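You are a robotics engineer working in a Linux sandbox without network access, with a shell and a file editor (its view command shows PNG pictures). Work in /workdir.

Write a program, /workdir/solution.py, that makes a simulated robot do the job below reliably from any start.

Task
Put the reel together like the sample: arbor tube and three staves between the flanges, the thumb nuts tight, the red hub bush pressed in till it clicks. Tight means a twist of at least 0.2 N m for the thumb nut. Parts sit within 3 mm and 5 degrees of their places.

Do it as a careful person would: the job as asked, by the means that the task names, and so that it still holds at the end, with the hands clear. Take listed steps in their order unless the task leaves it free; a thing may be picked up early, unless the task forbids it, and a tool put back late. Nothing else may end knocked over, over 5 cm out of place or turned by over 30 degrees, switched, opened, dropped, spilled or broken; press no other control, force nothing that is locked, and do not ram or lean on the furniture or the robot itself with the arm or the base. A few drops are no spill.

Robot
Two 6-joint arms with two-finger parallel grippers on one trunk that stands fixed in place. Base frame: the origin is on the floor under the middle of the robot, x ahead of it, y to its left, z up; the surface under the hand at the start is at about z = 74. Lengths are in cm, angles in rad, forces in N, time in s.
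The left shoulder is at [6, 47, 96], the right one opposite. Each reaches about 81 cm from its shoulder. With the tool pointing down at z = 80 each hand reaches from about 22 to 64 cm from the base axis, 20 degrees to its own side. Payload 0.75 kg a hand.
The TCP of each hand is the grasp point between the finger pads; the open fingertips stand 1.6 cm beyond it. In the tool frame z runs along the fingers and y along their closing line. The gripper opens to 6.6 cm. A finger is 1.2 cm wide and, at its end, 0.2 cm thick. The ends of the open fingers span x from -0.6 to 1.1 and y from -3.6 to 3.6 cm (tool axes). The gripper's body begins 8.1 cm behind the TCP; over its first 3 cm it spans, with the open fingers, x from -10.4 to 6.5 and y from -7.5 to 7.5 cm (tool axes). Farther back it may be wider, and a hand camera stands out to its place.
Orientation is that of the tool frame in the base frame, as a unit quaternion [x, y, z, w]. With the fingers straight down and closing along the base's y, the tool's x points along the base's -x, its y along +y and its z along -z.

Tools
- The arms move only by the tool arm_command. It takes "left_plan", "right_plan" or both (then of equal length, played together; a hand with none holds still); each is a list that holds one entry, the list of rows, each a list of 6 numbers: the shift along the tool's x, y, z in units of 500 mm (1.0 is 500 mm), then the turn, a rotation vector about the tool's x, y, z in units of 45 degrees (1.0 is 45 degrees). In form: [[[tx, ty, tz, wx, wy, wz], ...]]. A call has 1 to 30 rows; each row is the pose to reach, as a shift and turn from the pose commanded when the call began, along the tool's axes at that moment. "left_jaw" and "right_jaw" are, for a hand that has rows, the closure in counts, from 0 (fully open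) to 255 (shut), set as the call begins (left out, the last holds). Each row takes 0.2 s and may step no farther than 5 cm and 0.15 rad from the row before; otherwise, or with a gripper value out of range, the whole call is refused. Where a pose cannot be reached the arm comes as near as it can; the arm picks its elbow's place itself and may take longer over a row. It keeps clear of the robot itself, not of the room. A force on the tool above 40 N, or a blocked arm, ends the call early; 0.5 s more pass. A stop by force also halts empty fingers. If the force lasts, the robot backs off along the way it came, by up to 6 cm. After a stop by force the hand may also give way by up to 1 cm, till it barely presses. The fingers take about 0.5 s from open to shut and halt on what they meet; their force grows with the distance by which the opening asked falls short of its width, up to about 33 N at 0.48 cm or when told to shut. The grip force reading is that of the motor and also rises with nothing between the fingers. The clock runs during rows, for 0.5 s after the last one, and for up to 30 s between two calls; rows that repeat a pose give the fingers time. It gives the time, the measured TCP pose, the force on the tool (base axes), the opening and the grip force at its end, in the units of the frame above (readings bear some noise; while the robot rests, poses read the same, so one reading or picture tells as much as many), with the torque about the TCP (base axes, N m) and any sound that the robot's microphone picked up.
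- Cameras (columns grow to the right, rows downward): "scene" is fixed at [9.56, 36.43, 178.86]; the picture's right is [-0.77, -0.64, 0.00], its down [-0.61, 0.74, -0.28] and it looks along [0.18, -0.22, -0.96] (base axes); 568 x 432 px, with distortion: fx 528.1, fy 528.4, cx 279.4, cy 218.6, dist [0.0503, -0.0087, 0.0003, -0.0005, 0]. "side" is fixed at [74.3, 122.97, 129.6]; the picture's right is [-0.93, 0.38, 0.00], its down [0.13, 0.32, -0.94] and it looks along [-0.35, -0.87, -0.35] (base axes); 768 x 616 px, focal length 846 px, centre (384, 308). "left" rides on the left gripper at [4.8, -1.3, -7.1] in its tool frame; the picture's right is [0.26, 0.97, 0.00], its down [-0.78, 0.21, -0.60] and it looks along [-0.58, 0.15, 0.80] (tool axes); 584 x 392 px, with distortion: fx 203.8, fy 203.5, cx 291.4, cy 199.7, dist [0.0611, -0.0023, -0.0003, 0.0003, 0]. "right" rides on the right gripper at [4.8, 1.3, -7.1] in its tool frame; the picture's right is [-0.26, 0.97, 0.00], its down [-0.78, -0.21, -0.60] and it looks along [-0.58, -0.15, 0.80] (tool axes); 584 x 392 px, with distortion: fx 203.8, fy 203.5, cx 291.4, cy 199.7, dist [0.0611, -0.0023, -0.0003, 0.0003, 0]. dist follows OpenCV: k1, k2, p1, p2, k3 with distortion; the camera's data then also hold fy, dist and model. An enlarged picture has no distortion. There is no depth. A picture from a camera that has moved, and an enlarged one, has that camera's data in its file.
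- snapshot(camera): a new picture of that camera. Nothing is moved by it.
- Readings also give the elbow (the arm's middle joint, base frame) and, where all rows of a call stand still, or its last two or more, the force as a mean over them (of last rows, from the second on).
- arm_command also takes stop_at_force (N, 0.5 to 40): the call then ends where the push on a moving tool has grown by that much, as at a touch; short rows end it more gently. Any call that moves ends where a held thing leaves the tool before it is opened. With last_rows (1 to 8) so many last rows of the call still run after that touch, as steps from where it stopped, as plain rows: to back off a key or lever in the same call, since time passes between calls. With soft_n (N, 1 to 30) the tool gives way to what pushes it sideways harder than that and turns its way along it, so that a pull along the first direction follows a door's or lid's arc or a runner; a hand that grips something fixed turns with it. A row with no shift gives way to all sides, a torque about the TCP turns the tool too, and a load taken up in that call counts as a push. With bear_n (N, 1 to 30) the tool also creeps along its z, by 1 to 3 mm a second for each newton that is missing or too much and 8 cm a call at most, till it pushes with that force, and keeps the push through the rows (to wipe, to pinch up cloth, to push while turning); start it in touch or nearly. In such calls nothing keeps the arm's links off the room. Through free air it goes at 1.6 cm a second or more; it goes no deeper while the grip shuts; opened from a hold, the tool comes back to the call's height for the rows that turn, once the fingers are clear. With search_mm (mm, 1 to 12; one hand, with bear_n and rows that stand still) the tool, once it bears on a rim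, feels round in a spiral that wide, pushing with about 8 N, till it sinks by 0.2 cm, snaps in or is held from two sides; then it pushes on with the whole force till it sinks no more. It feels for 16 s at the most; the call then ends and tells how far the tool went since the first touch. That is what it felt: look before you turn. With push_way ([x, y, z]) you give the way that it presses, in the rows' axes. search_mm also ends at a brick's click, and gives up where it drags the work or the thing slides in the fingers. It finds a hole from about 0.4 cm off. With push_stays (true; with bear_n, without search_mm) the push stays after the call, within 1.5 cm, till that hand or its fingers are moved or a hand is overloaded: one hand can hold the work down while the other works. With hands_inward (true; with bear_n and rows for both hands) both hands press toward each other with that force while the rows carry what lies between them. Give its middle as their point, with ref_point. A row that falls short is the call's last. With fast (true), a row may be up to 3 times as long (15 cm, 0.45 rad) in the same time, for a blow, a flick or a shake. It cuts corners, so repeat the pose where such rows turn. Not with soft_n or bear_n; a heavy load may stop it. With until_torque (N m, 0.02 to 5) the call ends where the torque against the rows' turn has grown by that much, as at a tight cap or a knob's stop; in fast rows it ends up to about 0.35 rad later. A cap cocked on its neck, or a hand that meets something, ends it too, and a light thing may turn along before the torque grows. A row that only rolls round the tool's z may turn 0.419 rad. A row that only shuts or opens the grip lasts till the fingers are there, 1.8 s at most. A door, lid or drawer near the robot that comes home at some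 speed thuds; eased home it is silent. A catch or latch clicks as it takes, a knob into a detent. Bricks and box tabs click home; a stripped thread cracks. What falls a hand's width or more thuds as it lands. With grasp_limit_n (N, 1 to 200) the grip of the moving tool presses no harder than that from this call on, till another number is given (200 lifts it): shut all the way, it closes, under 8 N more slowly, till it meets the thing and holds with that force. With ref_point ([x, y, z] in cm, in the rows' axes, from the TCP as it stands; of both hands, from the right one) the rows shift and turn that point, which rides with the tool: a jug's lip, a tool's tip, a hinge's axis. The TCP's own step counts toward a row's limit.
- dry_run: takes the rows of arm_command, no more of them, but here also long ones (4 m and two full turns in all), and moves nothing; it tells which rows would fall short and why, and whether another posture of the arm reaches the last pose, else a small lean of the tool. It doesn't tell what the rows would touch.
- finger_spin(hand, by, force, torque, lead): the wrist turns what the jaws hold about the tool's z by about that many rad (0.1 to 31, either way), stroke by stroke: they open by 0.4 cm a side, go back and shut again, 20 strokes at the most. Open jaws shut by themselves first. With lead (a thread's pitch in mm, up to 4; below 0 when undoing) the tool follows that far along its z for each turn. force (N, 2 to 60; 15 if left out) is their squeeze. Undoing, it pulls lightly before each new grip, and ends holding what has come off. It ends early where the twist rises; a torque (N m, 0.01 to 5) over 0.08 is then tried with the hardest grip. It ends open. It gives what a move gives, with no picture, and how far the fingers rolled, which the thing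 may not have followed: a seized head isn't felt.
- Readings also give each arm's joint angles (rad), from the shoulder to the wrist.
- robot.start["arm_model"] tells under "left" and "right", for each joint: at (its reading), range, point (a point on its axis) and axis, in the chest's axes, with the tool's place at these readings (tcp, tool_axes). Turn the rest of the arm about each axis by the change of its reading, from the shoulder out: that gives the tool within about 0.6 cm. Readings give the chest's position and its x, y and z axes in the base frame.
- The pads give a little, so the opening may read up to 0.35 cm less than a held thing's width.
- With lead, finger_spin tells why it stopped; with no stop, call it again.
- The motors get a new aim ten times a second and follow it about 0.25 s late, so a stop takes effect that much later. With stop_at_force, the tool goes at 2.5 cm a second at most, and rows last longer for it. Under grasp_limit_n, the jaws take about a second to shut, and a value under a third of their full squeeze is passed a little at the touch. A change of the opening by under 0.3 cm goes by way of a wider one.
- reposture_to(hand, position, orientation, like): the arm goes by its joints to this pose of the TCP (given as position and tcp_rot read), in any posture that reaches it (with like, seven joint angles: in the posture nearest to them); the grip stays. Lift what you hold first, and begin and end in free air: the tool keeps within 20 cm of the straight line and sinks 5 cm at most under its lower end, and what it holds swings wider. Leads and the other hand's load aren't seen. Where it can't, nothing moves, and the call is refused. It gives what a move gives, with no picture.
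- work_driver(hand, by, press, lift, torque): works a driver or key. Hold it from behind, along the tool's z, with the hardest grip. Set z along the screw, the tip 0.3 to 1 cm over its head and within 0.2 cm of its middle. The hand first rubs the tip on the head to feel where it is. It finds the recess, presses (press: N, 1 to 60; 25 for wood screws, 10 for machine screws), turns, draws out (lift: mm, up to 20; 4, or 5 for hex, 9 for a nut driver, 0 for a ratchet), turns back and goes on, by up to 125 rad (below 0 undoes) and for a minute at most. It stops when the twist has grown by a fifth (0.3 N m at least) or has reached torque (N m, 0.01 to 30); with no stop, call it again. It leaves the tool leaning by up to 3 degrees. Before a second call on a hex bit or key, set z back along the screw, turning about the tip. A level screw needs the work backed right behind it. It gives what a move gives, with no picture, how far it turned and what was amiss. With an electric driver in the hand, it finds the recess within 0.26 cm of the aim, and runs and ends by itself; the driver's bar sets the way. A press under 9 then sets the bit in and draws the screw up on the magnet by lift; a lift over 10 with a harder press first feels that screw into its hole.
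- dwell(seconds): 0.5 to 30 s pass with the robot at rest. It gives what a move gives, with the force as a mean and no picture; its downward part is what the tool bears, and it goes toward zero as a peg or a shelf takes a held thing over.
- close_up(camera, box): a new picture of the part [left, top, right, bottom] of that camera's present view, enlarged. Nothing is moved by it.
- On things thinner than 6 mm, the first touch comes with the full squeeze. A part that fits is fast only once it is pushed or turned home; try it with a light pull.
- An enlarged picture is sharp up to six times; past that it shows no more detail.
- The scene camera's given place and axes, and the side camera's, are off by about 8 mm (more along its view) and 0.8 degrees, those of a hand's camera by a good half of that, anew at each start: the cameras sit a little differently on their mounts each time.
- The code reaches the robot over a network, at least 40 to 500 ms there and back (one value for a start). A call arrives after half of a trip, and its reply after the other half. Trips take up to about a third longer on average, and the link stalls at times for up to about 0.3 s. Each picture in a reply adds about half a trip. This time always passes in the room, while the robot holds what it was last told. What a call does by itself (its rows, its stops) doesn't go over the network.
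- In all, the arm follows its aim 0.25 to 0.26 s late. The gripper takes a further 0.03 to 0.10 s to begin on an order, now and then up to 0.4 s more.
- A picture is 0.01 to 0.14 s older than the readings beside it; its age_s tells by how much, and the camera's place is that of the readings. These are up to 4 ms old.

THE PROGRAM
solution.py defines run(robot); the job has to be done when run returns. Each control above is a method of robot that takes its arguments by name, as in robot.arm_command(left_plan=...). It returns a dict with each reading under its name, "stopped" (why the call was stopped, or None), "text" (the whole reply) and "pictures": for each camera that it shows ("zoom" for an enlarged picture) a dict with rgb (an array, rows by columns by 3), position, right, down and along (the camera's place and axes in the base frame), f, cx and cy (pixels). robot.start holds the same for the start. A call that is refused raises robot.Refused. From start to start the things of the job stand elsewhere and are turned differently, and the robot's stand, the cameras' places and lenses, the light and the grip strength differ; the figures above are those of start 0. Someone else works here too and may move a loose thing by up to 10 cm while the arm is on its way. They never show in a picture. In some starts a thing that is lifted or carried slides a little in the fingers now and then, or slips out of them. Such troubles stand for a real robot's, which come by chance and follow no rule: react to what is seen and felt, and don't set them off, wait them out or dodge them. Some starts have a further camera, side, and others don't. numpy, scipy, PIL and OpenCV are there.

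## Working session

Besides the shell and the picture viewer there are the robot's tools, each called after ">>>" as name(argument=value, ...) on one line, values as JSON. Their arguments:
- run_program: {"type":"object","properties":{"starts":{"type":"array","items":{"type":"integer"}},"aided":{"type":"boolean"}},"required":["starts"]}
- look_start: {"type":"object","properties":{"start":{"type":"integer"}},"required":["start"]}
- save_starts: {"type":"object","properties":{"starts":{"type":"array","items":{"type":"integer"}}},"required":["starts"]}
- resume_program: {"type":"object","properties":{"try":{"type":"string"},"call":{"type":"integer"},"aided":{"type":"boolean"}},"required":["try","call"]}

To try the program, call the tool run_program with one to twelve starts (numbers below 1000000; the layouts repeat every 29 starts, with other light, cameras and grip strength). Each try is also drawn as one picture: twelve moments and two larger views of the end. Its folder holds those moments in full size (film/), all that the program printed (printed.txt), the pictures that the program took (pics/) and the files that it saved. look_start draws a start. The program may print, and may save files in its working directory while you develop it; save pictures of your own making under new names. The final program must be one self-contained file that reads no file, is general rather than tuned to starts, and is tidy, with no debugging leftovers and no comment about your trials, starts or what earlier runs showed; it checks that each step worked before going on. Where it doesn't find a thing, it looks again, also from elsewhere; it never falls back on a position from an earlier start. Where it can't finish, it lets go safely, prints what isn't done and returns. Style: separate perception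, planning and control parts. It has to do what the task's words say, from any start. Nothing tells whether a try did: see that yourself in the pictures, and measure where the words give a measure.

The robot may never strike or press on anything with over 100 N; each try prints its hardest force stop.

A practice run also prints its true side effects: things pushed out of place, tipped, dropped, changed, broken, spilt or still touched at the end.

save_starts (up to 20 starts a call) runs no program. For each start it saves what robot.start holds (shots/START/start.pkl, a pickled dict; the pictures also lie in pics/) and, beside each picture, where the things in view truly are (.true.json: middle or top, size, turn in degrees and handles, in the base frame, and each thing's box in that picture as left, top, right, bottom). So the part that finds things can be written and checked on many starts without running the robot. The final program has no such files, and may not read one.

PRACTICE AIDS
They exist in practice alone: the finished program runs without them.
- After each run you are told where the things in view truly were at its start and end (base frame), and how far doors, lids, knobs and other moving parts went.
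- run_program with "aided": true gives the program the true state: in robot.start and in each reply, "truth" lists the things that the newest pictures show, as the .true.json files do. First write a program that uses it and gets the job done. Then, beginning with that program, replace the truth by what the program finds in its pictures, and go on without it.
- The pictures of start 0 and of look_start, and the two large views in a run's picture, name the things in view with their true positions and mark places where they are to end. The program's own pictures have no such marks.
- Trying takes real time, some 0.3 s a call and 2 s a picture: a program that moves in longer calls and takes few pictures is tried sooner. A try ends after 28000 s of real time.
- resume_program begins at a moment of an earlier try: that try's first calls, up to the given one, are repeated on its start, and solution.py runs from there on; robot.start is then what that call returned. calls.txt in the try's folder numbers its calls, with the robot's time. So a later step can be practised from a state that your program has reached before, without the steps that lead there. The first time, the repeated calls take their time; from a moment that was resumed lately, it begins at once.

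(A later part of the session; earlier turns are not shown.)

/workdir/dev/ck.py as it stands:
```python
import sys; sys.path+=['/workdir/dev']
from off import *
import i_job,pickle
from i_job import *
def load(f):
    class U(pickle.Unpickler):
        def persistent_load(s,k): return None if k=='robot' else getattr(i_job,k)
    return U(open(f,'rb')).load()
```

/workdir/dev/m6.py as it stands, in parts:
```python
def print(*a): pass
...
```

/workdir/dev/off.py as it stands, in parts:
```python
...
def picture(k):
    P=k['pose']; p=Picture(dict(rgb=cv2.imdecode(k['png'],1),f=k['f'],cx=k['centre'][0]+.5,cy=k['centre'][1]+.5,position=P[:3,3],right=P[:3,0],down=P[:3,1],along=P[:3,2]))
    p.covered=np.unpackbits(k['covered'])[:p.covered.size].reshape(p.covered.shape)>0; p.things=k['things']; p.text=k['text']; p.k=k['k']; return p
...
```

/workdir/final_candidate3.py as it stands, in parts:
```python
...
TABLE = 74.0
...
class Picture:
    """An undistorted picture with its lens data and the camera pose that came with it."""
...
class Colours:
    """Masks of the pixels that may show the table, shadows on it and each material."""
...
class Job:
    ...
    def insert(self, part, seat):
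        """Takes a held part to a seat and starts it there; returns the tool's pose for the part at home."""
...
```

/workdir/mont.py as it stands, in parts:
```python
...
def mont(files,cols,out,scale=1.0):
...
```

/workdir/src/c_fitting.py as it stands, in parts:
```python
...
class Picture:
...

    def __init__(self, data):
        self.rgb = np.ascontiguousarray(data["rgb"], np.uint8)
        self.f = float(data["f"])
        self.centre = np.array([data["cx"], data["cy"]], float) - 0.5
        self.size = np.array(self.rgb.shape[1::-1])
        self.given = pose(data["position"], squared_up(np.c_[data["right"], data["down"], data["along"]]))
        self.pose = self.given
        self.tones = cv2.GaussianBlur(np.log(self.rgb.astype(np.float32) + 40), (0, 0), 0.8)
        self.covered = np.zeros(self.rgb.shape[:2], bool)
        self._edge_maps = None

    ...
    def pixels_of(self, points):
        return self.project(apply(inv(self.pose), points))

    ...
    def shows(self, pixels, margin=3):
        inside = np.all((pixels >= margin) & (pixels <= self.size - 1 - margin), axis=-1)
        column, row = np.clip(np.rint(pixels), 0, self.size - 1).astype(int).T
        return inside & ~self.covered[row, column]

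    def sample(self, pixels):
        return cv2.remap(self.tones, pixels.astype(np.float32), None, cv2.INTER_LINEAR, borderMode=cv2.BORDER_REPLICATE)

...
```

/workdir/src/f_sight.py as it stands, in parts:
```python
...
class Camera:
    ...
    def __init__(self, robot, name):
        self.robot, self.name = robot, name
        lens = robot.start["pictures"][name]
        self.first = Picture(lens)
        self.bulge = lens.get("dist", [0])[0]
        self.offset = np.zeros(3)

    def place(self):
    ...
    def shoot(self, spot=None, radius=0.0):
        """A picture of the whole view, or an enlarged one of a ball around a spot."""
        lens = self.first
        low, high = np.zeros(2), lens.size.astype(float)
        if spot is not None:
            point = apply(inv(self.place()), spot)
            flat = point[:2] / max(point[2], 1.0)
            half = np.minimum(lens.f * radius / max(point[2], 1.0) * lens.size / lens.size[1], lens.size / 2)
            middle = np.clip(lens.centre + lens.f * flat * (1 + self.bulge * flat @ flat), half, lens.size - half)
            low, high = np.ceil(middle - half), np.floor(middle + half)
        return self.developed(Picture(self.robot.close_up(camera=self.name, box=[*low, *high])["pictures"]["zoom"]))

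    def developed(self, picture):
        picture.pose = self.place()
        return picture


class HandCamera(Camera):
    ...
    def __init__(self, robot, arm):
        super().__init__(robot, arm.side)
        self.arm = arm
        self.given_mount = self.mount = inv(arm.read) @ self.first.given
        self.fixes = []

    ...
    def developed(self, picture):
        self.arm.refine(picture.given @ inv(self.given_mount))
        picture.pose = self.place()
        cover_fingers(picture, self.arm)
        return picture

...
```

View /workdir/view/a.png

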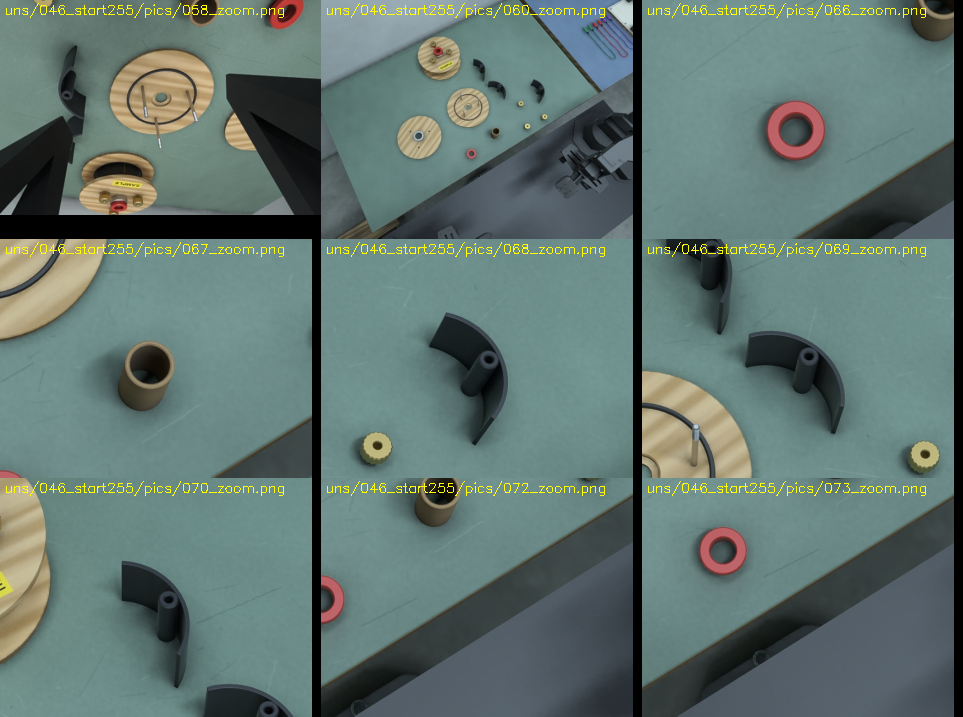

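```bash
cd /workdir && cat runs/046_start255/pics/068_zoom.json | head -c 900; cat > /tmp/t.py <<'E'
import sys; sys.path+=['/workdir/dev','/workdir/src','/workdir']
from ck import *
import json
def P(n,run='046_start255'):
    d=json.load(open(f'/workdir/runs/{run}/pics/{n:03d}_zoom.json')); d=d.get('camera',d) if isinstance(d.get('camera'),dict) else d
    d['rgb']=cv2.imread(f'/workdir/runs/{run}/pics/{n:03d}_zoom.png')[...,::-1]
    return Picture(d)
ims=[]
for n in (67,68,69,70):
    p=P(n); c=Colours(p)
    red, green, blue = np.moveaxis(p.tones, 2, 0)
    greenness, warmth = green - (red + blue) / 2, red - blue
    greenish = (greenness > 0.04) & (green > red + 0.03) & (np.abs(warmth) < 0.15)
    print(n, greenish.mean(), np.percentile(warmth,[5,25,50,75,95]).round(3), np.percentile(greenness,[5,25,50,75,95]).round(3), np.median(green[greenish]), np.median(green), c.table.mean(), {k:round(m.mean(),3) for k,m in c.masks.items()})
E
python /tmp/t.py
```

```text
{"position": [13.79, 9.83, 174.81], "right": [-0.5152, -0.8571, 0.0], "down": [-0.8188, 0.4922, -0.2955], "along": [0.2533, -0.1523, -0.9553], "f": 2223.7, "cx": -358.5, "cy": 547.4, "age_s": 0.089}67 0.04878464334393458 [-0.182 -0.178 -0.175 -0.168  0.24 ] [0.047 0.097 0.101 0.103 0.106] 4.720339 5.204047 0.8365231712857792 {'red': np.float64(0.002), 'wood': np.float64(0.13), 'black': np.float64(0.004), 'card': np.float64(0.062), 'brass': np.float64(0.153)}
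68 0.04744190952164601 [-0.186 -0.183 -0.181 -0.178 -0.139] [0.065 0.104 0.107 0.109 0.112] 4.2859383 5.206436 0.9734049458038554 {'red': np.float64(0.0), 'wood': np.float64(0.011), 'black': np.float64(0.004), 'card': np.float64(0.001), 'brass': np.float64(0.02)}
69 0.07505922632569612 [-0.185 -0.181 -0.177 -0.159  0.249] [0.046 0.095 0.106 0.109 0.114] 4.3599877 5.194779 0.8391234503796975 {'red': np.float64(0.0), 'wood': np.float64(0.126), 'black': np.float64(0.01), 'card': np.float64(0.056), 'brass': np.float64(0.144)}
70 0.09094080612708509 [-0.184 -0.179 -0.171 -0.155  0.275] [0.052 0.106 0.111 0.114 0.118] 4.5755134 5.1860805 0.8237002661128059 {'red': np.float64(0.0), 'wood': np.float64(0.099), 'black': np.float64(0.091), 'card': np.float64(0.06), 'brass': np.float64(0.1)}
```

```bash
cd /workdir && ls shots | tr '\n' ' '; ls runs | wc -l; cat > /tmp/t.py <<'E'
import sys; sys.path+=['/workdir/dev','/workdir/src','/workdir']
from ck import *
import json,os
def P(f):
    d=json.load(open(f+'.json')); d['rgb']=cv2.imread(f+'.png')[...,::-1]
    return Picture(d)
seen={}
for d in sorted(glob.glob('/workdir/runs/*')): seen[int(d.split('start')[1].split('_')[0])]=d+'/pics'
for d in glob.glob('/workdir/shots/*'): seen[int(os.path.basename(d))]=d+'/pics'
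rows=[]
G=np.array([(x,y,74.3) for x in np.arange(26,66,1.) for y in np.arange(-40,40,1.)])
for s,d in sorted(seen.items()):
    r=[s]
    for cam in ('scene','left','right'):
        f=f'{d}/000_{cam}'
        if not os.path.exists(f+'.png'): r+=[np.nan]*3; continue
        p=P(f); px=p.pixels_of(G); px=px[p.shows(px)]
        t=p.sample(px[None])[0]; red,green,blue=t.T
        g=green-(red+blue)/2; m=(g>0.5*np.percentile(g,85))&(green>red)
        r+=[np.median((red-blue)[m]),np.median(g[m]),np.median(green[m])]
    rows.append(r)
R=np.array(rows); np.set_printoptions(precision=3,suppress=True,linewidth=150)
print(len(R)); print(np.nanpercentile(R[:,1:],[0,3,10,50,90,97,100],axis=0))
for k in (1,4,7): print(R[np.argsort(R[:,k])[:4]][:,[0,k]].tolist(), R[np.argsort(-R[:,k])[:4]][:,[0,k]].round(3).tolist())
E
python /tmp/t.py; grep -n "Colours\|tones" src/*.py | grep -v "^src/c_fitting.py:1[0-9][0-9]"
```

```text
0 1 10 11 12 13 14 15 16 17 18 19 2 20 21 22 23 24 25 26 27 28 3 4 5 6 7 8 9 130
83
[[-0.171  0.062  5.07  -0.17   0.071  5.076 -0.142  0.067  5.128]
 [-0.094  0.069  5.126 -0.112  0.077  5.167 -0.112  0.073  5.164]
 [-0.074  0.073  5.172 -0.093  0.082  5.203 -0.095  0.078  5.195]
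 [-0.032  0.085  5.274 -0.041  0.094  5.302 -0.041  0.089  5.287]
 [ 0.02   0.099  5.387  0.015  0.104  5.432  0.011  0.102  5.41 ]
 [ 0.033  0.111  5.406  0.033  0.11   5.486  0.05   0.11   5.447]
 [ 0.059  0.116  5.447  0.048  0.112  5.561  0.069  0.113  5.477]]
[[255.0, -0.17124462127685547], [133.0, -0.10457015037536621], [184.0, -0.09524059295654297], [154.0, -0.09057807922363281]] [[135.0, 0.059], [208.0, 0.04], [6.0, 0.034], [178.0, 0.032]]
[[133.0, -0.16997337341308594], [119.0, -0.12492084503173828], [192.0, -0.11336493492126465], [13.0, -0.10697698593139648]] [[121.0, 0.048], [132.0, 0.039], [223.0, 0.035], [23.0, 0.028]]
[[146.0, -0.14219284057617188], [18.0, -0.12682533264160156], [15.0, -0.11231756210327148], [118.0, -0.10985851287841797]] [[23.0, 0.069], [178.0, 0.066], [122.0, 0.051], [251.0, 0.046]]
src/c_fitting.py:17:        self.tones = cv2.GaussianBlur(np.log(self.rgb.astype(np.float32) + 40), (0, 0), 0.8)
src/c_fitting.py:47:        return cv2.remap(self.tones, pixels.astype(np.float32), None, cv2.INTER_LINEAR, borderMode=cv2.BORDER_REPLICATE)
src/c_fitting.py:52:            right, down = (cv2.Sobel(self.tones, -1, *order) / 8 for order in ((1, 0), (0, 1)))
src/e_finding.py:28:class Colours:
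src/e_finding.py:32:        red, green, blue = np.moveaxis(picture.tones, 2, 0)
src/e_finding.py:114:    best, colours = (0.0, None), Colours(picture)
src/e_finding.py:167:    colours = Colours(overview)
src/e_finding.py:211:    tones = picture.sample(pixels.reshape(*bare.shape, 2))
src/e_finding.py:212:    odd = (bare * np.clip(contrast(tones - np.median(tones[bare], axis=0)) - 0.12, 0, 0.3)).astype(np.float32)
src/f_sight.py:171:        rim = cv2.convexHull(cv2.findNonZero(filled_hull(Colours(overview).table).astype(np.uint8)))[:, 0]
src/f_sight.py:216:        score, place = likeness(sighting, Colours(picture)), settled(sighting, 0.8)
src/f_sight.py:292:            say("cover", likeness(sighting, Colours(picture)), link.change().round(2))
src/f_sight.py:293:            if likeness(sighting, Colours(picture)) > 0.7:
```

```bash
cd /workdir && ./L runs/046_start240 | grep -n "DROP\|TROUBLE\|STOCK" | head -20 | cut -c1-420; echo; ./L runs/046_start244 | grep -n "DROP\|TROUBLE\|STOCK" | head -12 | cut -c1-420
```

```text
49:[60] STOCK [('ange', 49.9, -2.6, 74.4, 0.0), ('ange', 47.0, 28.4, 74.4, 0.0), ('bush', 32.5, 1.0, 75.2, 0.0), ('tube', 31.9, -16.6, 77.6, 0.0), ('tave', 58.1, -37.7, 77.0
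58:[69] TROUBLE the right arm stopped in row 21 (right hand): the held thing left the tool; the commanded pose is now the measured one
71:[86] STOCK [('ange', 49.9, -2.6, 74.4, 0.0), ('ange', 47.0, 28.4, 74.4, 0.0), ('bush', 32.5, 1.0, 75.2, 0.0), ('tube', 58.1, -31.4, 75.8, 1.56), ('tave', 58.1, -37.7, 77.
97:[144] DROP ('arbor tube', 0)
99:[146] TROUBLE the arbor tube has slipped out
156:[213] TROUBLE the reel is not where it was
210:[274] TROUBLE the reel is not where it was
264:[335] TROUBLE the reel is not where it was
321:[399] TROUBLE the reel is not where it was
375:[460] TROUBLE the reel is not where it was
432:[524] TROUBLE the reel is not where it was
486:[585] TROUBLE the reel is not where it was
540:[646] TROUBLE the reel is not where it was

49:[60] STOCK [('ange', 51.7, -0.7, 74.4, 0.0), ('ange', 50.8, 28.3, 74.4, 0.0), ('bush', 33.9, 21.2, 75.2, 0.0), ('tube', 36.7, -18.5, 77.6, 0.0), ('tave', 62.1, -15.7, 77.
61:[88] DROP ('arbor tube', 0)
63:[90] TROUBLE the arbor tube has slipped out
90:[122] STOCK [('ange', 37.9, -5.6, 74.0, 0.0), ('ange', 50.8, 28.3, 74.4, 0.0), ('bush', 33.9, 21.2, 75.2, 0.0), ('tave', 62.1, -15.7, 77.0, 0.0), ('tave', 47.5, -16.2, 77
129:[186] TROUBLE the right arm stopped in row 9 (right hand): the held thing left the tool; the commanded pose is now the measured one
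142:[203] STOCK [('ange', 37.9, -5.6, 74.0, 0.0), ('ange', 50.8, 28.3, 74.4, 0.0), ('bush', 33.9, 21.2, 75.2, 0.0), ('tave', 62.1, -15.7, 77.0, 0.0), ('tave', 57.1, -32.7, 77
166:[230] TROUBLE the stave is not where it was
177:[245] STOCK [('ange', 37.7, -5.8, 74.0, 0.0), ('ange', 50.8, 28.3, 74.4, 0.0), ('bush', 33.9, 21.2, 75.2, 0.0), ('tave', 65.5, -11.6, 77.0, 0.0), ('tave', 48.9, -11.3, 76
182:[247] TROUBLE the stave is not where it was
203:[272] STOCK [('ange', 37.7, -5.8, 74.0, 0.0), ('ange', 50.8, 28.3, 74.4, 0.0), ('bush', 33.9, 21.2, 75.2, 0.0), ('tave', 65.5, -11.6, 77.0, 0.0), (' nut', 40.7, -31.9, 75
208:[274] TROUBLE the stave is not where it was
229:[299] STOCK [('ange', 37.7, -5.8, 74.0, 0.0), ('ange', 50.8, 28.3, 74.4, 0.0), ('bush', 33.9, 21.2, 75.2, 0.0), ('tave', 65.5, -11.6, 77.0, 0.0), (' nut', 40.7, -31.9, 75
```

```bash
cd /workdir && cat src/g_planning.py; cat dev/m4.py dev/m6.py
```

```text
from f_sight import *
# ======================================================================
# Planning
# ======================================================================

Hold = namedtuple("Hold", "tool width cost opening")
Transfer = namedtuple("Transfer", "hold place cost")
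NO_TRANSFER = Transfer(None, None, math.inf)


def leaning(point, azimuths, width, leans, cost=0.0, held_at=PINCH, play=2.2):
    """Holds on one point of a part, from several sides and at several leans in degrees."""
    return [Hold(tool_pose(np.array(point, float), azimuth, math.radians(lean), held_at), width, cost,
                 min(width + play, FULL_OPENING)) for azimuth in azimuths for lean in leans]


def fitting_holds(shape):
    """Ways to hold a part for putting it on the reel, with the tool's pose in the part's frame."""
    leans = (0, 8, 16, 24, 32)
    if shape is STAVE:
        return leaning((0.175, 0, 4.4), (-math.pi / 2, math.pi / 2), 2.05, leans + (-10,))
    if shape is UPPER:
        return leaning(UP * 1.65, np.arange(8) * math.pi / 12, 4.5, leans)
    if shape is NUT:
        return leaning(UP * 1.0, [0], 2.55, [0], held_at=PINCH * UP)
    return leaning(UP * {TUBE: 5.6, BUSH: 1.75}[shape], [0], 2 * shape.radius, leans)


def moving_holds(shape):
    """Ways to hold a part for moving it on the table or turning it over."""
    leans, all_round = range(0, 57, 8), range(-180, 180, 6)
    if shape is UPPER:
        return leaning(UP * 1.65, np.arange(8) * math.pi / 12, 4.5, leans)
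    if shape is not STAVE:
        return leaning(UP * {TUBE: 5.4, NUT: 1.8, BUSH: 1.85}[shape], [0], 2 * shape.radius, all_round)
    holds = leaning((0.175, 0, 4.4), (-math.pi / 2, math.pi / 2), 2.05, leans)
    for angle in (-0.85, -0.55, 0.55, 0.85):
        on_wall = 6 * heading(angle) + (-ROD_CIRCLE, 0, 4.0)
        holds += leaning(on_wall, (angle - math.pi / 2, angle + math.pi / 2), 0.4, leans, 5.0)
    for sense, azimuth in ((1, 0), (-1, math.pi)):
        holds += leaning((-0.05, 0, 4.4), [azimuth], 1.7, sense * np.arange(36, 91, 6), 2.0, play=1.3)
    for sense, lean in itertools.product((1, -1), range(-140, -39, 10)):
        across = pose((0.45, 0, 3), rot((sense * math.pi / 2, 0, 0)))
        holds.append(Hold(across @ tool_pose(np.zeros(3), 0, math.radians(lean)), 6.0, 2.0, FULL_OPENING))
    return holds


def makeshift_holds(shape):
    """Holds for when no other will do: askew on a stave far off, barely open on a round part that is hemmed in."""
    if shape is STAVE:
        return leaning((0.175, 0, 4.6), (-1.97, 1.97), 2.25, (40, 48, 56), 10.0)
    heights = {TUBE: (3.65, 4.5, 5.4, 6.2, 6.8), NUT: (1.8,), BUSH: (1.85,), UPPER: ()}[shape]
    return [hold for height in heights
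            for hold in leaning(UP * height, [0], 2 * shape.radius, range(-180, 180, 12), 10.0, play=1.0)]


def clearance(points, parts):
    """How near points come to any of the parts as they are lowered into place."""
    near = [part for part in parts if norm(part.centre - points[0]) < part.shape.radius + 22]
    points = np.concatenate([points + height * UP for height in np.arange(0, 9, 1.4)])
    points = points[points[:, 2] < TABLE + 13]
    return min([part.shape.distance(apply(inv(part.pose), points)).min(initial=5.0) for part in near] + [5.0])


def stance_cost(linkage, tool, lift, opening, obstacles):
    """How awkward it is to come down on a tool pose from a height; infinite where it cannot be done."""
    if tool[2, 2] > -0.5 or abs(tool[2, 1]) > 0.25:
        return math.inf
    slack = min(linkage.slack(tool), linkage.slack(raised(tool, lift)))
    if slack < 0 or apply(tool, HAND_BODY)[:, 2].min() < TABLE + 1.2:
        return math.inf
    room = clearance(apply(tool, hand_points(opening)), obstacles)
    if room < 0.3:
        return math.inf
    twist = wrap(azimuth_of(tool) - bearing(linkage.to_wrist(tool)))
    lean = -math.asin(tool[2, 0])
    repeats = sum(norm(gap(tool, tried) * np.repeat([1, 6], 3)) < 2 for tried in linkage.tried)
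    return (0.5 * twist ** 2 + 3 * max(lean, -2 * lean) + 30 * abs(tool[2, 1]) + 4 * max(2 - room, 0)
            + 0.3 * max(3 - slack, 0) + 2 * max(1.5 - from_stand(tool), 0) + 1.5 * repeats + 12 * linkage.strain(tool))


def best_stance(linkage, shape, places, tool_in_part, lift, opening, obstacles):
    """Cost and part pose of the easiest way to stand over any of the places with a given hold."""
    options = [(stance_cost(linkage, like @ tool_in_part, lift, opening, obstacles), like)
               for place in places for like in shape.like_poses(place)]
    return min(options, key=lambda option: option[0])


def plan_transfer(linkage, part, holds, places, lift, obstacles, obstacles_there):
    """The best of the holds for taking a part to one of the places; its cost is infinite if none will do."""
    best = NO_TRANSFER
    picks = [(*best_stance(linkage, part.shape, [part.pose], hold.tool, 4.0, hold.opening, obstacles), hold)
             for hold in holds]
    for cost, like, hold in sorted(picks, key=lambda pick: pick[0]):
        if hold.cost + cost < best.cost:
            opening = hold.width + 1.4
            placing, place = best_stance(linkage, part.shape, places, hold.tool, lift, opening, obstacles_there)
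            if hold.cost + cost + placing < best.cost:
                same = inv(part.pose) @ like
                best = Transfer(hold._replace(tool=same @ hold.tool), place @ inv(same), hold.cost + cost + placing)
    return best


def plan_fitting(linkage, bench, part, reel, obstacles):
    """The best way to take a loose part to one of its free seats on the reel at a pose."""
    places = [reel @ seat for seat in bench.free_seats(part.shape)]
    loose = [other for other in obstacles if other.loose and other is not bench.reel]
    return plan_transfer(linkage, part, fitting_holds(part.shape), places, ENTRY[part.shape] + 1.7, obstacles, loose)


def work_margin(right, left, reel):
    """How much reach both arms have to spare for their work on the reel at a pose."""
    tools = [tool_pose(apply(reel, rod) + UP * (ROD_TOP + 6.5), 0, held_at=PINCH * UP) for rod in RODS]
    middle = reel[:3, 3] + UP * (ROD_TOP + 3)
    slanted = tool_pose(middle, bearing(middle - left.shoulder), math.radians(30))
    return min([right.slack(tool) - 0.4 for tool in tools] + [left.slack(slanted)])


def distance_to_way(part, start, end):
    """How far a part stands from the straight way between two points on the table."""
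    points, way = (apply(part.pose, part.shape.hull) - start)[:, :2], (end - start)[:2]
    shares = np.clip(points @ way / max(way @ way, 1e-6), 0, 1)
    return np.linalg.norm(points - np.outer(shares, way), axis=1).min()


def plan_work_spot(bench, right, left):
    """Where to draw the reel so that both arms can work on it, and the parts that are in the way."""
    options, start = [], bench.reel.pose[:3, 3]
    loose = [part for part in bench.parts if part.loose]
    for x, y in itertools.product(np.arange(26, 60, 1.0), np.arange(-22, 8, 1.0)):
        place = upright(x, y, TABLE, yaw_of(bench.reel.pose))
        spot, inside = place[:3, 3], bench.from_edge((x, y))
        if inside > 6.5 and work_margin(right, left, place) > 0.4:
            blockers = [part for part in loose if distance_to_way(part, start, spot) < LOWER.radius + 0.8
                        or distance_to_way(part, spot, spot) < LOWER.radius + (3.5 if part.shape is NUT else 2.0)]
            cost = (0.2 * norm(spot - start) + 8 * len(blockers) + np.interp(inside, (6.5, 8.5, 11), (12, 2.5, 0))
                    + np.interp(work_margin(right, left, place), (0.4, 1.3, 3), (12, 1.7, 0)))
            options.append((cost, place, blockers))
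    if not options:
        raise Trouble("there is no place where both arms reach the reel")
    return min(options, key=lambda option: option[0])[1:]


def plan_retreat(bench, part):
    """Where to draw the reel to make room round a part that lies close beside it, if that is so."""
    reel, loose = bench.reel.pose, [other for other in bench.parts if other.loose]
    away = (reel[:3, 3] - part.centre) * [1, 1, 0]
    if not LOWER.radius < norm(away) < LOWER.radius + 7:
        return None
    goals = [shifted(reel, 3 / math.cos(turn) * heading(bearing(away) + turn)) for turn in (0, 0.5, -0.5, 1, -1)]

    def in_the_way(goal):
        return sum(distance_to_way(other, goal[:3, 3], goal[:3, 3]) < LOWER.radius + 0.8 for other in loose)

    return min((goal for goal in goals if bench.from_edge(goal[:3, 3]) > 6.5), key=in_the_way, default=None)


def plan_drag(linkage, bench, shift):
    """Cost and hold for drawing the reel by a shift: on the end of a rod, or on the nut that sits there."""
    options = []
    loose = [part for part in bench.parts if part.loose]
    for rod in RODS:
        height, width = (8.5 if bench.seated(UPPER) else 7.9), 0.58
        if any(norm(nut.seat[:2, 3] - rod[:2]) < 1 for nut in bench.seated(NUT)):
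            height, width = STACK_TOP + 1.8, 2.55
        leading = unit(bench.reel.pose[:3, :3] @ rod) @ unit(shift)
        for hold in leaning(rod + UP * height, np.arange(24) * math.pi / 12, width, range(0, 57, 8), play=1.6):
            tool = bench.reel.pose @ hold.tool
            cost = stance_cost(linkage, tool, 4.0, hold.opening, loose + bench.seated(UPPER))
            if cost < math.inf:
                cost += stance_cost(linkage, shifted(tool, shift), 4.0, hold.opening, loose) - 6 * leading
            options.append((cost, hold))
    return min(options, key=lambda option: option[0])


def free_spots(bench, part, mover, user, reel_goal):
    """Clear spots on the table that one arm can bring a part to, the handiest for the arm that will use it first."""
    others = np.concatenate([apply(other.pose, other.shape.hull)[:, :2] for other in bench.all_parts(part)])
    way = np.linspace(bench.reel.pose[:2, 3], reel_goal[:2, 3], 12)
    discs = np.r_[way, [other.centre[:2] for other in bench.all_parts(part) if other.shape in (LOWER, UPPER)]]
    options = []
    for distance, angle in itertools.product(np.arange(36, 63, 2.0), np.arange(-1.6, 1.6, 0.05)):
        spot = (mover.shoulder + distance * heading(angle)) * [1, 1, 0] + UP * TABLE
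        room = min(np.linalg.norm(others - spot[:2], axis=1).min(), bench.from_edge(spot),
                   np.linalg.norm(discs - spot[:2], axis=1).min() - LOWER.radius - 1.5) - part.shape.radius
        far = max(norm((spot - user.shoulder)[:2]) - 52, 0)
        wanted = 5.0 if part.standing else 10.0
        cost = 0.03 * norm(spot - part.centre) + 0.7 * far - min(room, wanted) + 20 * max(1.5 - room, 0)
        options.append((cost, room, spot))
    spots = []
    for _, room, spot in sorted(options, key=lambda option: option[0]):
        if all(norm(spot - better) > 8 and room > 1.5 for better in spots):
            spots.append(spot)
    return spots[:5]


def cheapest(options, cost_of, spread):
    costs = [cost_of(option) for option in options]
    return [option for option, cost in zip(options, costs) if cost < min(costs) + spread]


def stages(bench, part, spot, linkage, reel):
    """Yields lists of poses in which to put a part down at a spot, the handiest first.

    It may stand ready to be fitted, lie ready to be stood up, or be about to topple onto its side.
    """
    shape, others = part.shape, bench.all_parts(part)
    yaws = bearing(spot - linkage.shoulder) + np.arange(12) * math.pi / 6
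    standing = [shape.resting(spot, yaw) for yaw in (yaws if shape is STAVE else [0])]

    def raising_cost(place):
        return plan_transfer(linkage, Part(shape, place), moving_holds(shape), standing, 3.5, others, others).cost

    yield cheapest(standing, lambda place: plan_fitting(linkage, bench, Part(shape, place), reel, []).cost, 0.6)
    yield standing
    if 90 in shape.tilts:
        yield cheapest([shape.resting(spot, yaw, 90) for yaw in yaws], raising_cost, 2.0)
        toppling = [(90, -80), (90, 80)] if shape is STAVE else [(108, 0)]
        yield [shape.resting(spot, yaw, *stance) for yaw in yaws for stance in toppling]
        yield [shape.resting(spot, yaw, tilt) for yaw in yaws for tilt in shape.tilts]


def plan_move(bench, part, mover, user, reel):
    """One move that leaves a part handier than it is."""
    obstacles = bench.all_parts(part)
    holds = [hold for hold in moving_holds(part.shape) + makeshift_holds(part.shape)
             if best_stance(mover, part.shape, [part.pose], hold.tool, 4.0, hold.opening, obstacles)[0] < math.inf]
    spots = free_spots(bench, part, mover, user, reel) if holds else []
    for stage in zip(*(stages(bench, part, spot, user, reel) for spot in spots)):
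        for places in filter(None, stage):
            plan = plan_transfer(mover, part, holds, places, 3.5, obstacles, obstacles)
            if plan.hold:
                return plan
    return NO_TRANSFER


def calibration_poses(linkage, target):
    """Yields tool poses in differing postures from which the hand's camera sees a point on the table."""
    toward, distance = bearing(target - linkage.shoulder), norm((target - linkage.shoulder)[:2])
    views = ((12, 0, 22, 0), (8, 0.25, 18, 0), (4, 0.1, 22, -0.7), (4, -0.1, 16, 0.7), (8, -0.25, 20, 0),
             (30, -0.1, 16, 0), (24, 0.1, 30, 0))
    for short, aside, height, twist in views:
        radius = min(distance, 62) - short
        point = (linkage.shoulder + radius * heading(toward + aside)) * [1, 1, 0] + UP * (TABLE + height)
        sight = target - point
        azimuth = toward + np.clip(wrap(bearing(sight) - toward) + twist, -1.5, 1.5)
        yield tool_pose(point, azimuth, np.clip(math.atan2(sight @ heading(azimuth) + 5, height + 8) - 0.4, 0, 0.7))


def watching_pose(linkage, reel):
    """A tool pose beside the reel from which the hand's camera overlooks it."""
    toward = bearing(reel[:3, 3] - linkage.shoulder)
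    return tool_pose(reel[:3, 3] - 17 * heading(toward) + 15 * UP, toward + 0.2, 0.25)


def lookouts(linkage):
    """Tool poses from which the hand's camera looks straight down on the table."""
    inward = -math.copysign(1, linkage.shoulder[1])
    return [tool_pose(linkage.shoulder + distance * heading(inward * angle) + height * UP, inward * angle, 0.6)
            for distance, angle, height in ((46, 0.9, -2), (42, 0.3, 4), (62, 0.6, 4))]
def print(*a): pass
def main(robot,job):
    job=job or Job(robot); job.done=getattr(job,'done',set()); plain=Job.insert
    def insert(self,part,seat):
        key=(part.shape.name,len(self.bench.seated(part.shape))); rng=np.random.default_rng(int(abs(part.centre[0])*1e4))
        if key not in self.done:
            self.done.add(key)
            if rng.random()<{TUBE:.6,STAVE:.4,UPPER:.3,NUT:.4,BUSH:.8}[part.shape]:
                arm=part.hand; goal=raised(self.bench.reel.pose@seat@inv(part.grip),ENTRY[part.shape]+2.2)
                T=between(arm.tool,goal,rng.uniform(0,0.85))@pose(rotation=rot((0,rng.uniform(-.45,.45)*(part.shape is not UPPER),0)))
                try: arm.travel(arm.lifted_clear(T))
                except Trouble as t: say('no lean',t)
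                say('DROP',key); arm.set_opening(arm.opening+0.8); arm.set_opening(0)
        return plain(self,part,seat)
    Job.insert=insert
    try: job.work()
    except Exception: say(traceback.format_exc())
    job.finish()
def print(*a): pass
def main(robot,job):
    job.bench.__dict__.setdefault('vacant',[]); plain=Job.open_steps; n=sum(s[0].startswith('fit') for s in job.open_steps())
    def steps(self):
        s=plain(self); return s if sum(x[0].startswith('fit') for x in s)>=n or self.shaken or sys._getframe(1).f_lineno>LINE else []
    import sys; LINE=Job.work.__code__.co_firstlineno+5
    Job.open_steps=steps
    if 'SPOIL' in globals(): SPOIL(job)
    try: job.work()
    except Exception: say(traceback.format_exc())
    job.finish()
```

```bash
cd /workdir && ./L runs/046_start240 | sed -n 97,156p | cut -c1-140 | grep -v "find_on"; ls runs/046_start240/film; ./L runs/046_start244 | grep -n "DROP\|TROUBLE" | sed -n 7,30p | cut -c1-160
```

```text
[144] DROP ('arbor tube', 0)
[145] EXTRA arm_command {'heard': 'thud'}
[146] TROUBLE the arbor tube has slipped out
[147] CHECKPOINT 9 True
[153] find lower flange [ 42. -10. 75.] 0.94 0.0
[154] find upper flange [47. 28. 75.] 0.93 0.0
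[155] find hub bush [32. 1. 75.] 0.93 0.0
[156] find arbor tube [ 55. -21. 78.] 0.43 0.0
[157] find arbor tube [ 52. -22. 78.] 0.18 0.0
[158] find arbor tube [ 57. -20. 78.] 0.43 0.0
[159] find arbor tube [ 39. -37. 78.] 0.0 False
[160] find arbor tube [ 45. -30. 78.] 0.0 False
[161] find arbor tube [ 37. -31. 78.] 0.04 1.53
[162] find stave [ 65. -41. 77.] 0.94 0.0
[163] find stave [ 46. -43. 77.] 0.95 0.0
[164] find stave [ 61. -19. 77.] 0.91 0.0
[165] find thumb nut [ 54. -22. 75.] 0.38 0.0
[166] find thumb nut [ 37. -32. 75.] 0.82 0.0
[167] find thumb nut [ 39. -37. 75.] 0.85 0.0
[168] find thumb nut [ 45. -31. 75.] 0.86 0.0
[169] v30 reel 0.95 [-0.012 -0.062 -0.279 -0.006 0.009 -0. ] [0.96]
[169] v31 seat arbor tube 0.23 [ 0.017 0.014 -0.012 -0.001 -0. -0. ] gain -0.18
[182] find lower flange [ 38. -11. 75.] 0.87 0.0
[183] find lower flange [ 58. -22. 75.] 0.04 0.0
[184] find lower flange [45. 23. 75.] 0.42 0.0
[185] find lower flange [ 76. -10. 75.] 0.0 False
[186] find arbor tube [ 53. -21. 78.] 0.36 1.57
[187] find arbor tube [ 58. -21. 78.] 0.2 1.57
[188] find arbor tube [ 51. -22. 78.] 0.09 1.57
[189] find arbor tube [ 73. -12. 78.] 0.27 1.57
[190] find arbor tube [69. -8. 78.] 0.25 1.57
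[191] find arbor tube [ 54. -20. 78.] 0.38 1.57
[192] v32 reel 0.91 [-0.041 -0.016 0.078 -0.001 0.001 0. ] [0.94]
[192] v33 seat arbor tube 0.19 [ 0.003 -0.027 -0.008 0.006 0.004 0. ] gain -0.37
[205] find lower flange [ 52. -22. 75.] 0.03 0.0
[206] find lower flange [74. -6. 75.] 0.06 0.0
[207] find arbor tube [ 53. -23. 78.] 0.41 1.57
[208] find arbor tube [72. -4. 78.] 0.26 0.0
[209] find arbor tube [ 76. -15. 78.] 0.35 1.5
[210] find arbor tube [ 71. -10. 78.] 0.18 1.57
[211] find arbor tube [ 54. -23. 78.] 0.42 1.57
[212] find arbor tube [ 51. -24. 78.] 0.3 1.57
[213] v34 reel 0.00 [0. 0. 0. 0. 0. 0.] [0.0]
[213] TROUBLE the reel is not where it was
00_0s.png
01_27s.png
02_70s.png
03_104s.png
04_151s.png
05_193s.png
06_283s.png
07_354s.png
08_438s.png
09_544s.png
10_742s.png
11_864s.png
234:[302] TROUBLE the stave lies otherwise than it seemed
242:[316] TROUBLE the right arm stopped in row 10 (right hand): the held thing left the tool; the commanded pose is now the measured one
265:[351] TROUBLE the stave lies otherwise than it seemed
333:[478] DROP ('upper flange', 0)
334:[480] TROUBLE the upper flange has slipped out
352:[498] TROUBLE the upper flange is not where it was
366:[516] TROUBLE the reel is not where it was
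380:[530] TROUBLE the reel is not where it was
394:[544] TROUBLE the reel is not where it was
408:[558] TROUBLE the reel is not where it was
422:[572] TROUBLE the reel is not where it was
436:[586] TROUBLE the reel is not where it was
450:[600] TROUBLE the reel is not where it was
464:[614] TROUBLE the reel is not where it was
```

```bash
cd /workdir && ./L runs/046_start244 | sed -n 333,366p | cut -c1-200; cat > /tmp/pn.py <<'E'
import sys,glob,os
# picture file for a call number
def pic(run,call):
    n=0; k=0
    files=sorted(glob.glob(f'/workdir/runs/{run}/pics/*_zoom.png'),key=lambda f:int(os.path.basename(f).split('_')[0]))
    for l in open(f'/workdir/runs/{run}/calls.txt'):
        w=l.split()
        if w[0].isdigit() and 'close_up' in l:
            if int(w[0])>=call: return files[k]
            k+=1
if __name__=='__main__':
    sys.path.append('/workdir'); from mont import mont
    F=[pic(*(lambda a,s,c:(f'{a}_start{s}',int(c)))(*x.split(':'))) for x in sys.argv[1:]]; print(F)
    n=len(F); cols=1 if n==1 else 2 if n<=4 else 3
    mont(F,cols,'/workdir/view/a.png',{1:1,2:.8,3:.6}[cols])
E
cp /tmp/pn.py dev/pn.py; python dev/pn.py 046:240:156 046:240:186 046:244:485 046:244:516
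```

```text
[478] DROP ('upper flange', 0)
[480] TROUBLE the upper flange has slipped out
[481] CHECKPOINT 5 True
[486] v121 reel 0.82 [ 0.032 0.013 -0.058 0.004 0.002 -0.002] [0.88, 0.0, 0.0, 0.0, 0.0]
[486] v122 seat upper flange 0.12 [-0.013 -0.009 0.179 -0.002 -0.005 -0.018] gain -0.46
[486] cover 0.13361064459675007 [-0.09 0.97 -1.55 0.29 0.07 0.02]
[489] v123 reel 0.65 [-0.111 0.215 -1.171 0.008 -0.001 -0.005] [0.56, 0.98, 0.99, 0.95, 0.3]
[490] v124 reel 0.66 [-0.343 0.298 -1.038 0.01 -0.001 -0.003] [0.58, 1.0, 0.91, 0.9, 0.36]
[491] find upper flange [44. 10. 75.] 0.84 0.38
[492] find upper flange [ 41. -30. 75.] 0.0 False
[493] find hub bush [33. 21. 75.] 0.88 0.0
[494] find thumb nut [ 44. -27. 75.] 0.81 0.0
[495] find thumb nut [ 40. -32. 75.] 0.86 0.0
[496] find thumb nut [ 33. -28. 75.] 0.82 0.0
[496] STOCK [('ange', 37.7, -5.8, 74.0, 0.0), ('ange', 42.7, 7.1, 76.5, 0.38), ('bush', 33.9, 21.2, 75.2, 0.0), (' nut', 40.7, -31.9, 75.2, 0.0), (' nut', 33.4, -27.2, 75
[496] TRUE lower [38.0, -5.7, 78.6] -120.0 ; tube [38.0, -5.7, 78.1] 30.0 ; upper [43.3, 7.8, 78.9] -94.0 22; stave [42.1, -8.0, 77.9] -31.0 ; stave [38.1, -1.2, 77.9] 90
[496] move upper flange 0.38 0.0 [53. 24. 74.] 4.5
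[498] v125 refresh upper flange 0.30 [-0.14 -0.46 0.38 -0.08 0.02 0.25]
[498] rival 0.4451114742969452
[498] TROUBLE the upper flange is not where it was
[499] CHECKPOINT 5 True
[505] v126 reel 0.87 [-0.088 -0.035 0.376 0.005 0.002 0.007] [0.89, 1.0, 0.0, 0.0, 0.0]
[505] v127 seat upper flange 0.13 [ 0.038 0.06 0.194 -0.01 -0.001 -0.031] gain -0.46
[505] cover 0.18354797878866036 [ 1.99 4.32 -0.74 0.19 0.14 0.15]
[508] v128 reel 0.65 [-0.109 0.223 -1.148 0.008 -0.001 -0.005] [0.56, 0.98, 0.99, 0.95, 0.3]
[509] v129 reel 0.66 [-0.343 0.298 -1.039 0.01 -0.001 -0.002] [0.58, 0.99, 0.9, 0.91, 0.36]
[510] find upper flange [44. 10. 75.] 0.84 0.38
[511] find upper flange [ 41. -30. 75.] 0.0 False
[512] find hub bush [33. 21. 75.] 0.88 0.0
[513] find thumb nut [ 44. -27. 75.] 0.8 0.0
[514] find thumb nut [ 40. -32. 75.] 0.85 0.0
[515] find thumb nut [ 33. -28. 75.] 0.84 0.0
[516] v130 reel 0.40 [-0.23 0.25 -0.866 0.008 -0.001 0.003] [0.38, 1.0, 0.0, 0.0, 0.0]
[516] TROUBLE the reel is not where it was
['/workdir/runs/046_start240/pics/187_zoom.png', '/workdir/runs/046_start240/pics/218_zoom.png', '/workdir/runs/046_start244/pics/537_zoom.png', '/workdir/runs/046_start244/pics/568_zoom.png']
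```

View /workdir/view/a.png

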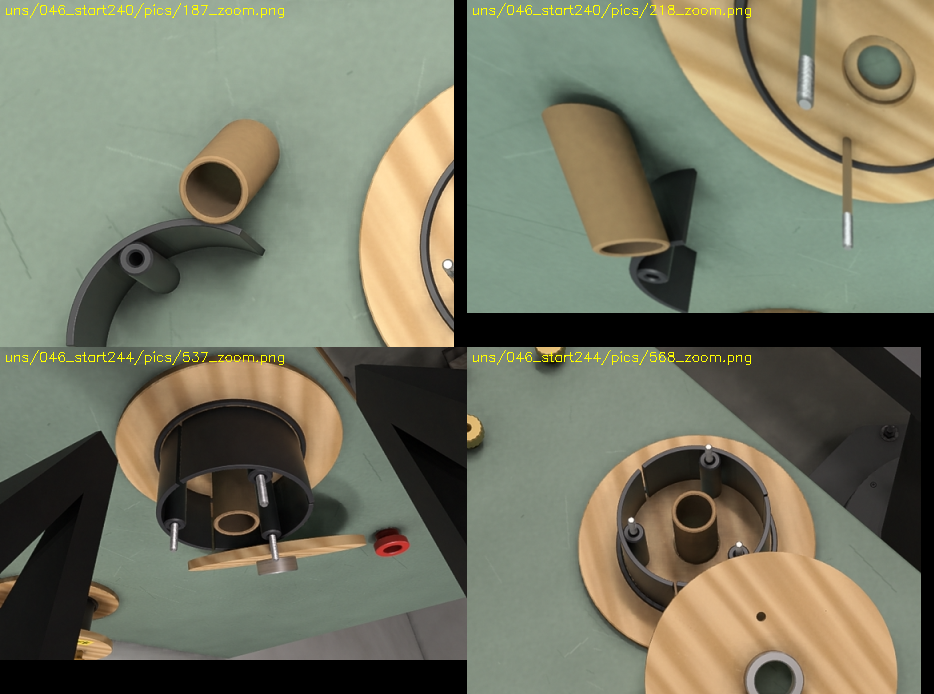

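```bash
cd /workdir && cat > /tmp/e.py <<'E'
import sys; sys.path.insert(0,'/workdir'); from sub import *
sub('src/c_fitting.py','''    def __init__(self, data):
        self.rgb = np.ascontiguousarray(data["rgb"], np.uint8)
''','''    def __init__(self, data, gains=1.0):
        self.rgb = np.ascontiguousarray(data["rgb"], np.uint8)
''')
sub('src/c_fitting.py','np.log(self.rgb.astype(np.float32) + 40)','np.log((self.rgb * gains).astype(np.float32) + 40)')
sub('src/e_finding.py','''class Colours:
''','''def white_balance(picture):
    """Gains for red, green and blue that give the table in a picture its usual colour."""
    pixels = picture.pixels_of(np.array([(x, y, TABLE) for x in range(26, 66) for y in range(-40, 40)]))
    tones = picture.sample(pixels[None])[0][picture.shows(pixels)]
    tones = tones[tones[:, 1] > tones[:, 0]]
    if len(tones) < 100:
        return 1.0
    greenness = tones @ (-0.5, 1, -0.5)
    table = np.exp(np.median(tones[greenness >= np.percentile(greenness, 85) - 0.04], axis=0)) - 40
    return (0.874, 1, 0.914) / table * table[1]


class Colours:
''')
sub('src/f_sight.py','''        self.offset = np.zeros(3)
''','''        self.offset, self.gains = np.zeros(3), white_balance(self.first)
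''')
sub('src/f_sight.py','''        return self.developed(Picture(self.robot.close_up(camera=self.name, box=[*low, *high])["pictures"]["zoom"]))
''','''        reply = self.robot.close_up(camera=self.name, box=[*low, *high])
        return self.developed(Picture(reply["pictures"]["zoom"], self.gains))
''')
E
python /tmp/e.py; cat > /tmp/t.py <<'E'
import sys; sys.path+=['/workdir/dev','/workdir/src','/workdir']
from ck import *
import json,os
def P(f,g=1.0):
    d=json.load(open(f+'.json')); d['rgb']=cv2.imread(f+'.png')[...,::-1]
    return Picture(d,g)
seen={}
for d in sorted(glob.glob('/workdir/runs/*'),key=lambda d:len(glob.glob(d+'/pics/*'))): seen[int(d.split('start')[1].split('_')[0])]=d+'/pics'
rows=[];W=[]
for s,d in sorted(seen.items()):
    G={cam:white_balance(P(f'{d}/000_{cam}')) for cam in ('scene','left','right') if os.path.exists(f'{d}/000_{cam}.png')}
    if len(G)<3: continue
    rows.append(np.r_[s,np.concatenate([G[c][[0,2]] for c in G])])
    sp=P(f'{d}/000_scene').given[:3,3]
    F=sorted(glob.glob(d+'/*_zoom.png'))
    # the first pictures: scene, then left, then right
    for f,cam in [(F[0],'scene')]+[(f,'left') for f in F[4:9:2]]+[(f,'right') for f in F[14:19:2]]:
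        p=P(f[:-4],G[cam]); g=white_balance(p)
        if np.ndim(g): W.append((s,cam,*np.log(g[[0,2]]).round(3)))
R=np.array(rows); np.set_printoptions(precision=3,suppress=True,linewidth=150)
print(len(R)); print(np.nanpercentile(R[:,1:],[0,3,50,97,100],axis=0))
A=np.array([w[2:] for w in W]); print(len(A),np.percentile(A,[0,3,50,97,100],axis=0)); print([w for w in W if max(map(abs,w[2:]))>0.035])
E
python /tmp/t.py; cat dev/devkit.py dev/m3.py; cat build.py
```

```text
83
[[0.924 0.936 0.935 0.925 0.929 0.924]
 [0.947 0.944 0.957 0.949 0.949 0.95 ]
 [0.99  0.999 1.003 1.    1.005 1.   ]
 [1.052 1.053 1.065 1.055 1.061 1.076]
 [1.128 1.06  1.103 1.085 1.081 1.09 ]]
581 [[-0.031 -0.059]
 [-0.01  -0.009]
 [ 0.005  0.005]
 [ 0.024  0.018]
 [ 0.112  0.026]]
[(2, 'left', np.float64(0.052), np.float64(-0.015)), (2, 'left', np.float64(0.058), np.float64(-0.014)), (2, 'left', np.float64(0.052), np.float64(-0.015)), (18, 'scene', np.float64(0.112), np.float64(-0.059))]
import pickle, base64, zlib, traceback
np.set_printoptions(precision=3,suppress=True,linewidth=200)
class _D: n=0; k=0; log=[]; notes=[]; last=None; truth=None
def say(*a):
    _D.log.append('[%d] '%_D.n+' '.join(str(x) for x in a))
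def note(kind,**k): _D.notes.append((kind,_D.n,k))
def show(picture,sightings,text=''):
    sc=2
    im=cv2.resize(picture.rgb[...,::-1],None,fx=sc,fy=sc,interpolation=cv2.INTER_CUBIC)
    for s in sightings:
        if s.picture is picture and len(s.edges):
            px,_=s.outline(s.in_camera())
            ok=np.abs(s.miss)<1.3*s.tolerance() if len(s.miss)==len(px) else None
            for i,p in enumerate(px):
                if abs(p).max()<3000: cv2.circle(im,tuple((((p+0.5)*sc-0.5)*8).round().astype(int).tolist()),10,(255,255,0) if ok is None else (0,255,0) if ok[i] else (255,0,255),-1,cv2.LINE_AA,3)
    _D.k+=1; cv2.putText(im,'%d %s'%(_D.k,text[:40]),(4,24),0,0.9,(0,0,255),2)
    cv2.imwrite('v%03d.jpg'%_D.k,im); say('v%d'%_D.k,text)
    note('pic',k=_D.k,png=cv2.imencode('.png',picture.rgb)[1],pose=picture.pose,f=picture.f,centre=picture.centre,covered=np.packbits(picture.covered),text=text,
         things=[(getattr(s.shape,'name','fingers'),chained(s.place),np.linalg.multi_dot([np.eye(4),np.eye(4)]+[l.guess for l in s.place]),s.used) for s in sightings])
class Spy:
    def __init__(s,r): s.r=r; s.start=r.start; s.Refused=r.Refused
    def __getstate__(s): return {}
    def __getattr__(s,name):
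        if name.startswith('_') or name=='r': raise AttributeError(name)
        def call(**k):
            _D.n+=1; r=getattr(s.r,name)(**k); _D.last=r
            if r.get('truth'): _D.truth=r['truth']
            if r.get('stopped'): say('STOP',name,r['stopped'])
            ex={a:b for a,b in r.items() if not a.startswith(('left_','right_','chest','pictures','text','truth','time_s','stopped','stops so','left joints','right joints'))}
            if ex and name!='close_up': say('EXTRA',name,ex)
            return r
        return call
def truth(*names):
    if not _D.truth: return
    say('  TRUE',*['%s %s %s %s;'%(t['name'].split()[-1 if 'flange' not in t['name'] else 0],t['centre'],t['yaw'],t.get('tilt') or '') for t in _D.truth or [] if not names or any(n in t['name'] for n in names)])
_SH=dict(LOWER=LOWER,UPPER=UPPER,TUBE=TUBE,STAVE=STAVE,NUT=NUT,BUSH=BUSH)
def _names(): return {**_SH,**{k:v for k,v in globals().items() if isinstance(v,type) and v.__module__==Job.__module__}}
class _P(pickle.Pickler):
    def persistent_id(s,o):
        if isinstance(o,Spy): return 'robot'
        if isinstance(o,(Shape,type)):
            for k,v in _names().items():
                if v is o: return k
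def checkpoint(job,name):
    for c in [job.scene,*job.cameras.values()]: c.first.rgb=c.first.tones=c.first.covered=None
    a=job.right; job.robot.dwell(seconds=0.5)
    with open('ck_%d.pkl'%_D.n,'wb') as f: _P(f).dump(job)
    say('CHECKPOINT',name)
def restore(robot):
    import io
    class U(pickle.Unpickler):
        def persistent_load(s,k): return robot if k=='robot' else _names()[k]
    _D.n=RESUME_AT
    return U(io.BytesIO(zlib.decompress(base64.b64decode(RESUME)))).load()
def run(robot):
    robot=Spy(robot)
    try: main(robot, restore(robot) if 'RESUME' in globals() else None)
    except Exception: say(traceback.format_exc())
    open('log.txt','w').write('\n'.join(_D.log)+'\n'); pickle.dump(_D.notes,open('notes.pkl','wb'))
def print(*a): pass
def main(robot,job):
    job=job or Job(robot)
    try: job.work()
    except Exception: say(traceback.format_exc())
    job.finish()
import sys,re,glob,base64,zlib
def join(files):
    out=[]
    for f in files:
        if f.endswith('.pkl'):
            out.append('RESUME=%r\nRESUME_AT=%s'%(base64.b64encode(zlib.compress(open(f,'rb').read())),re.search(r'ck_(\d+)',f)[1])); continue
        s=open(f).read()
        s=re.sub(r'^from [a-z]_\w+ import \*\n','',s,flags=re.M)
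        out.append(s.strip('\n'))
    return '\n\n\n'.join(out)+'\n'
s=join(sorted(glob.glob('/workdir/src/?_*.py'))+sys.argv[1:])
if not sys.argv[1:]: s=re.sub(r'^ *(say|show|note|truth|checkpoint)\(.*\n','',s,flags=re.M)
compile(s,'solution.py','exec')
open('/workdir/solution.py','w').write(s)
```

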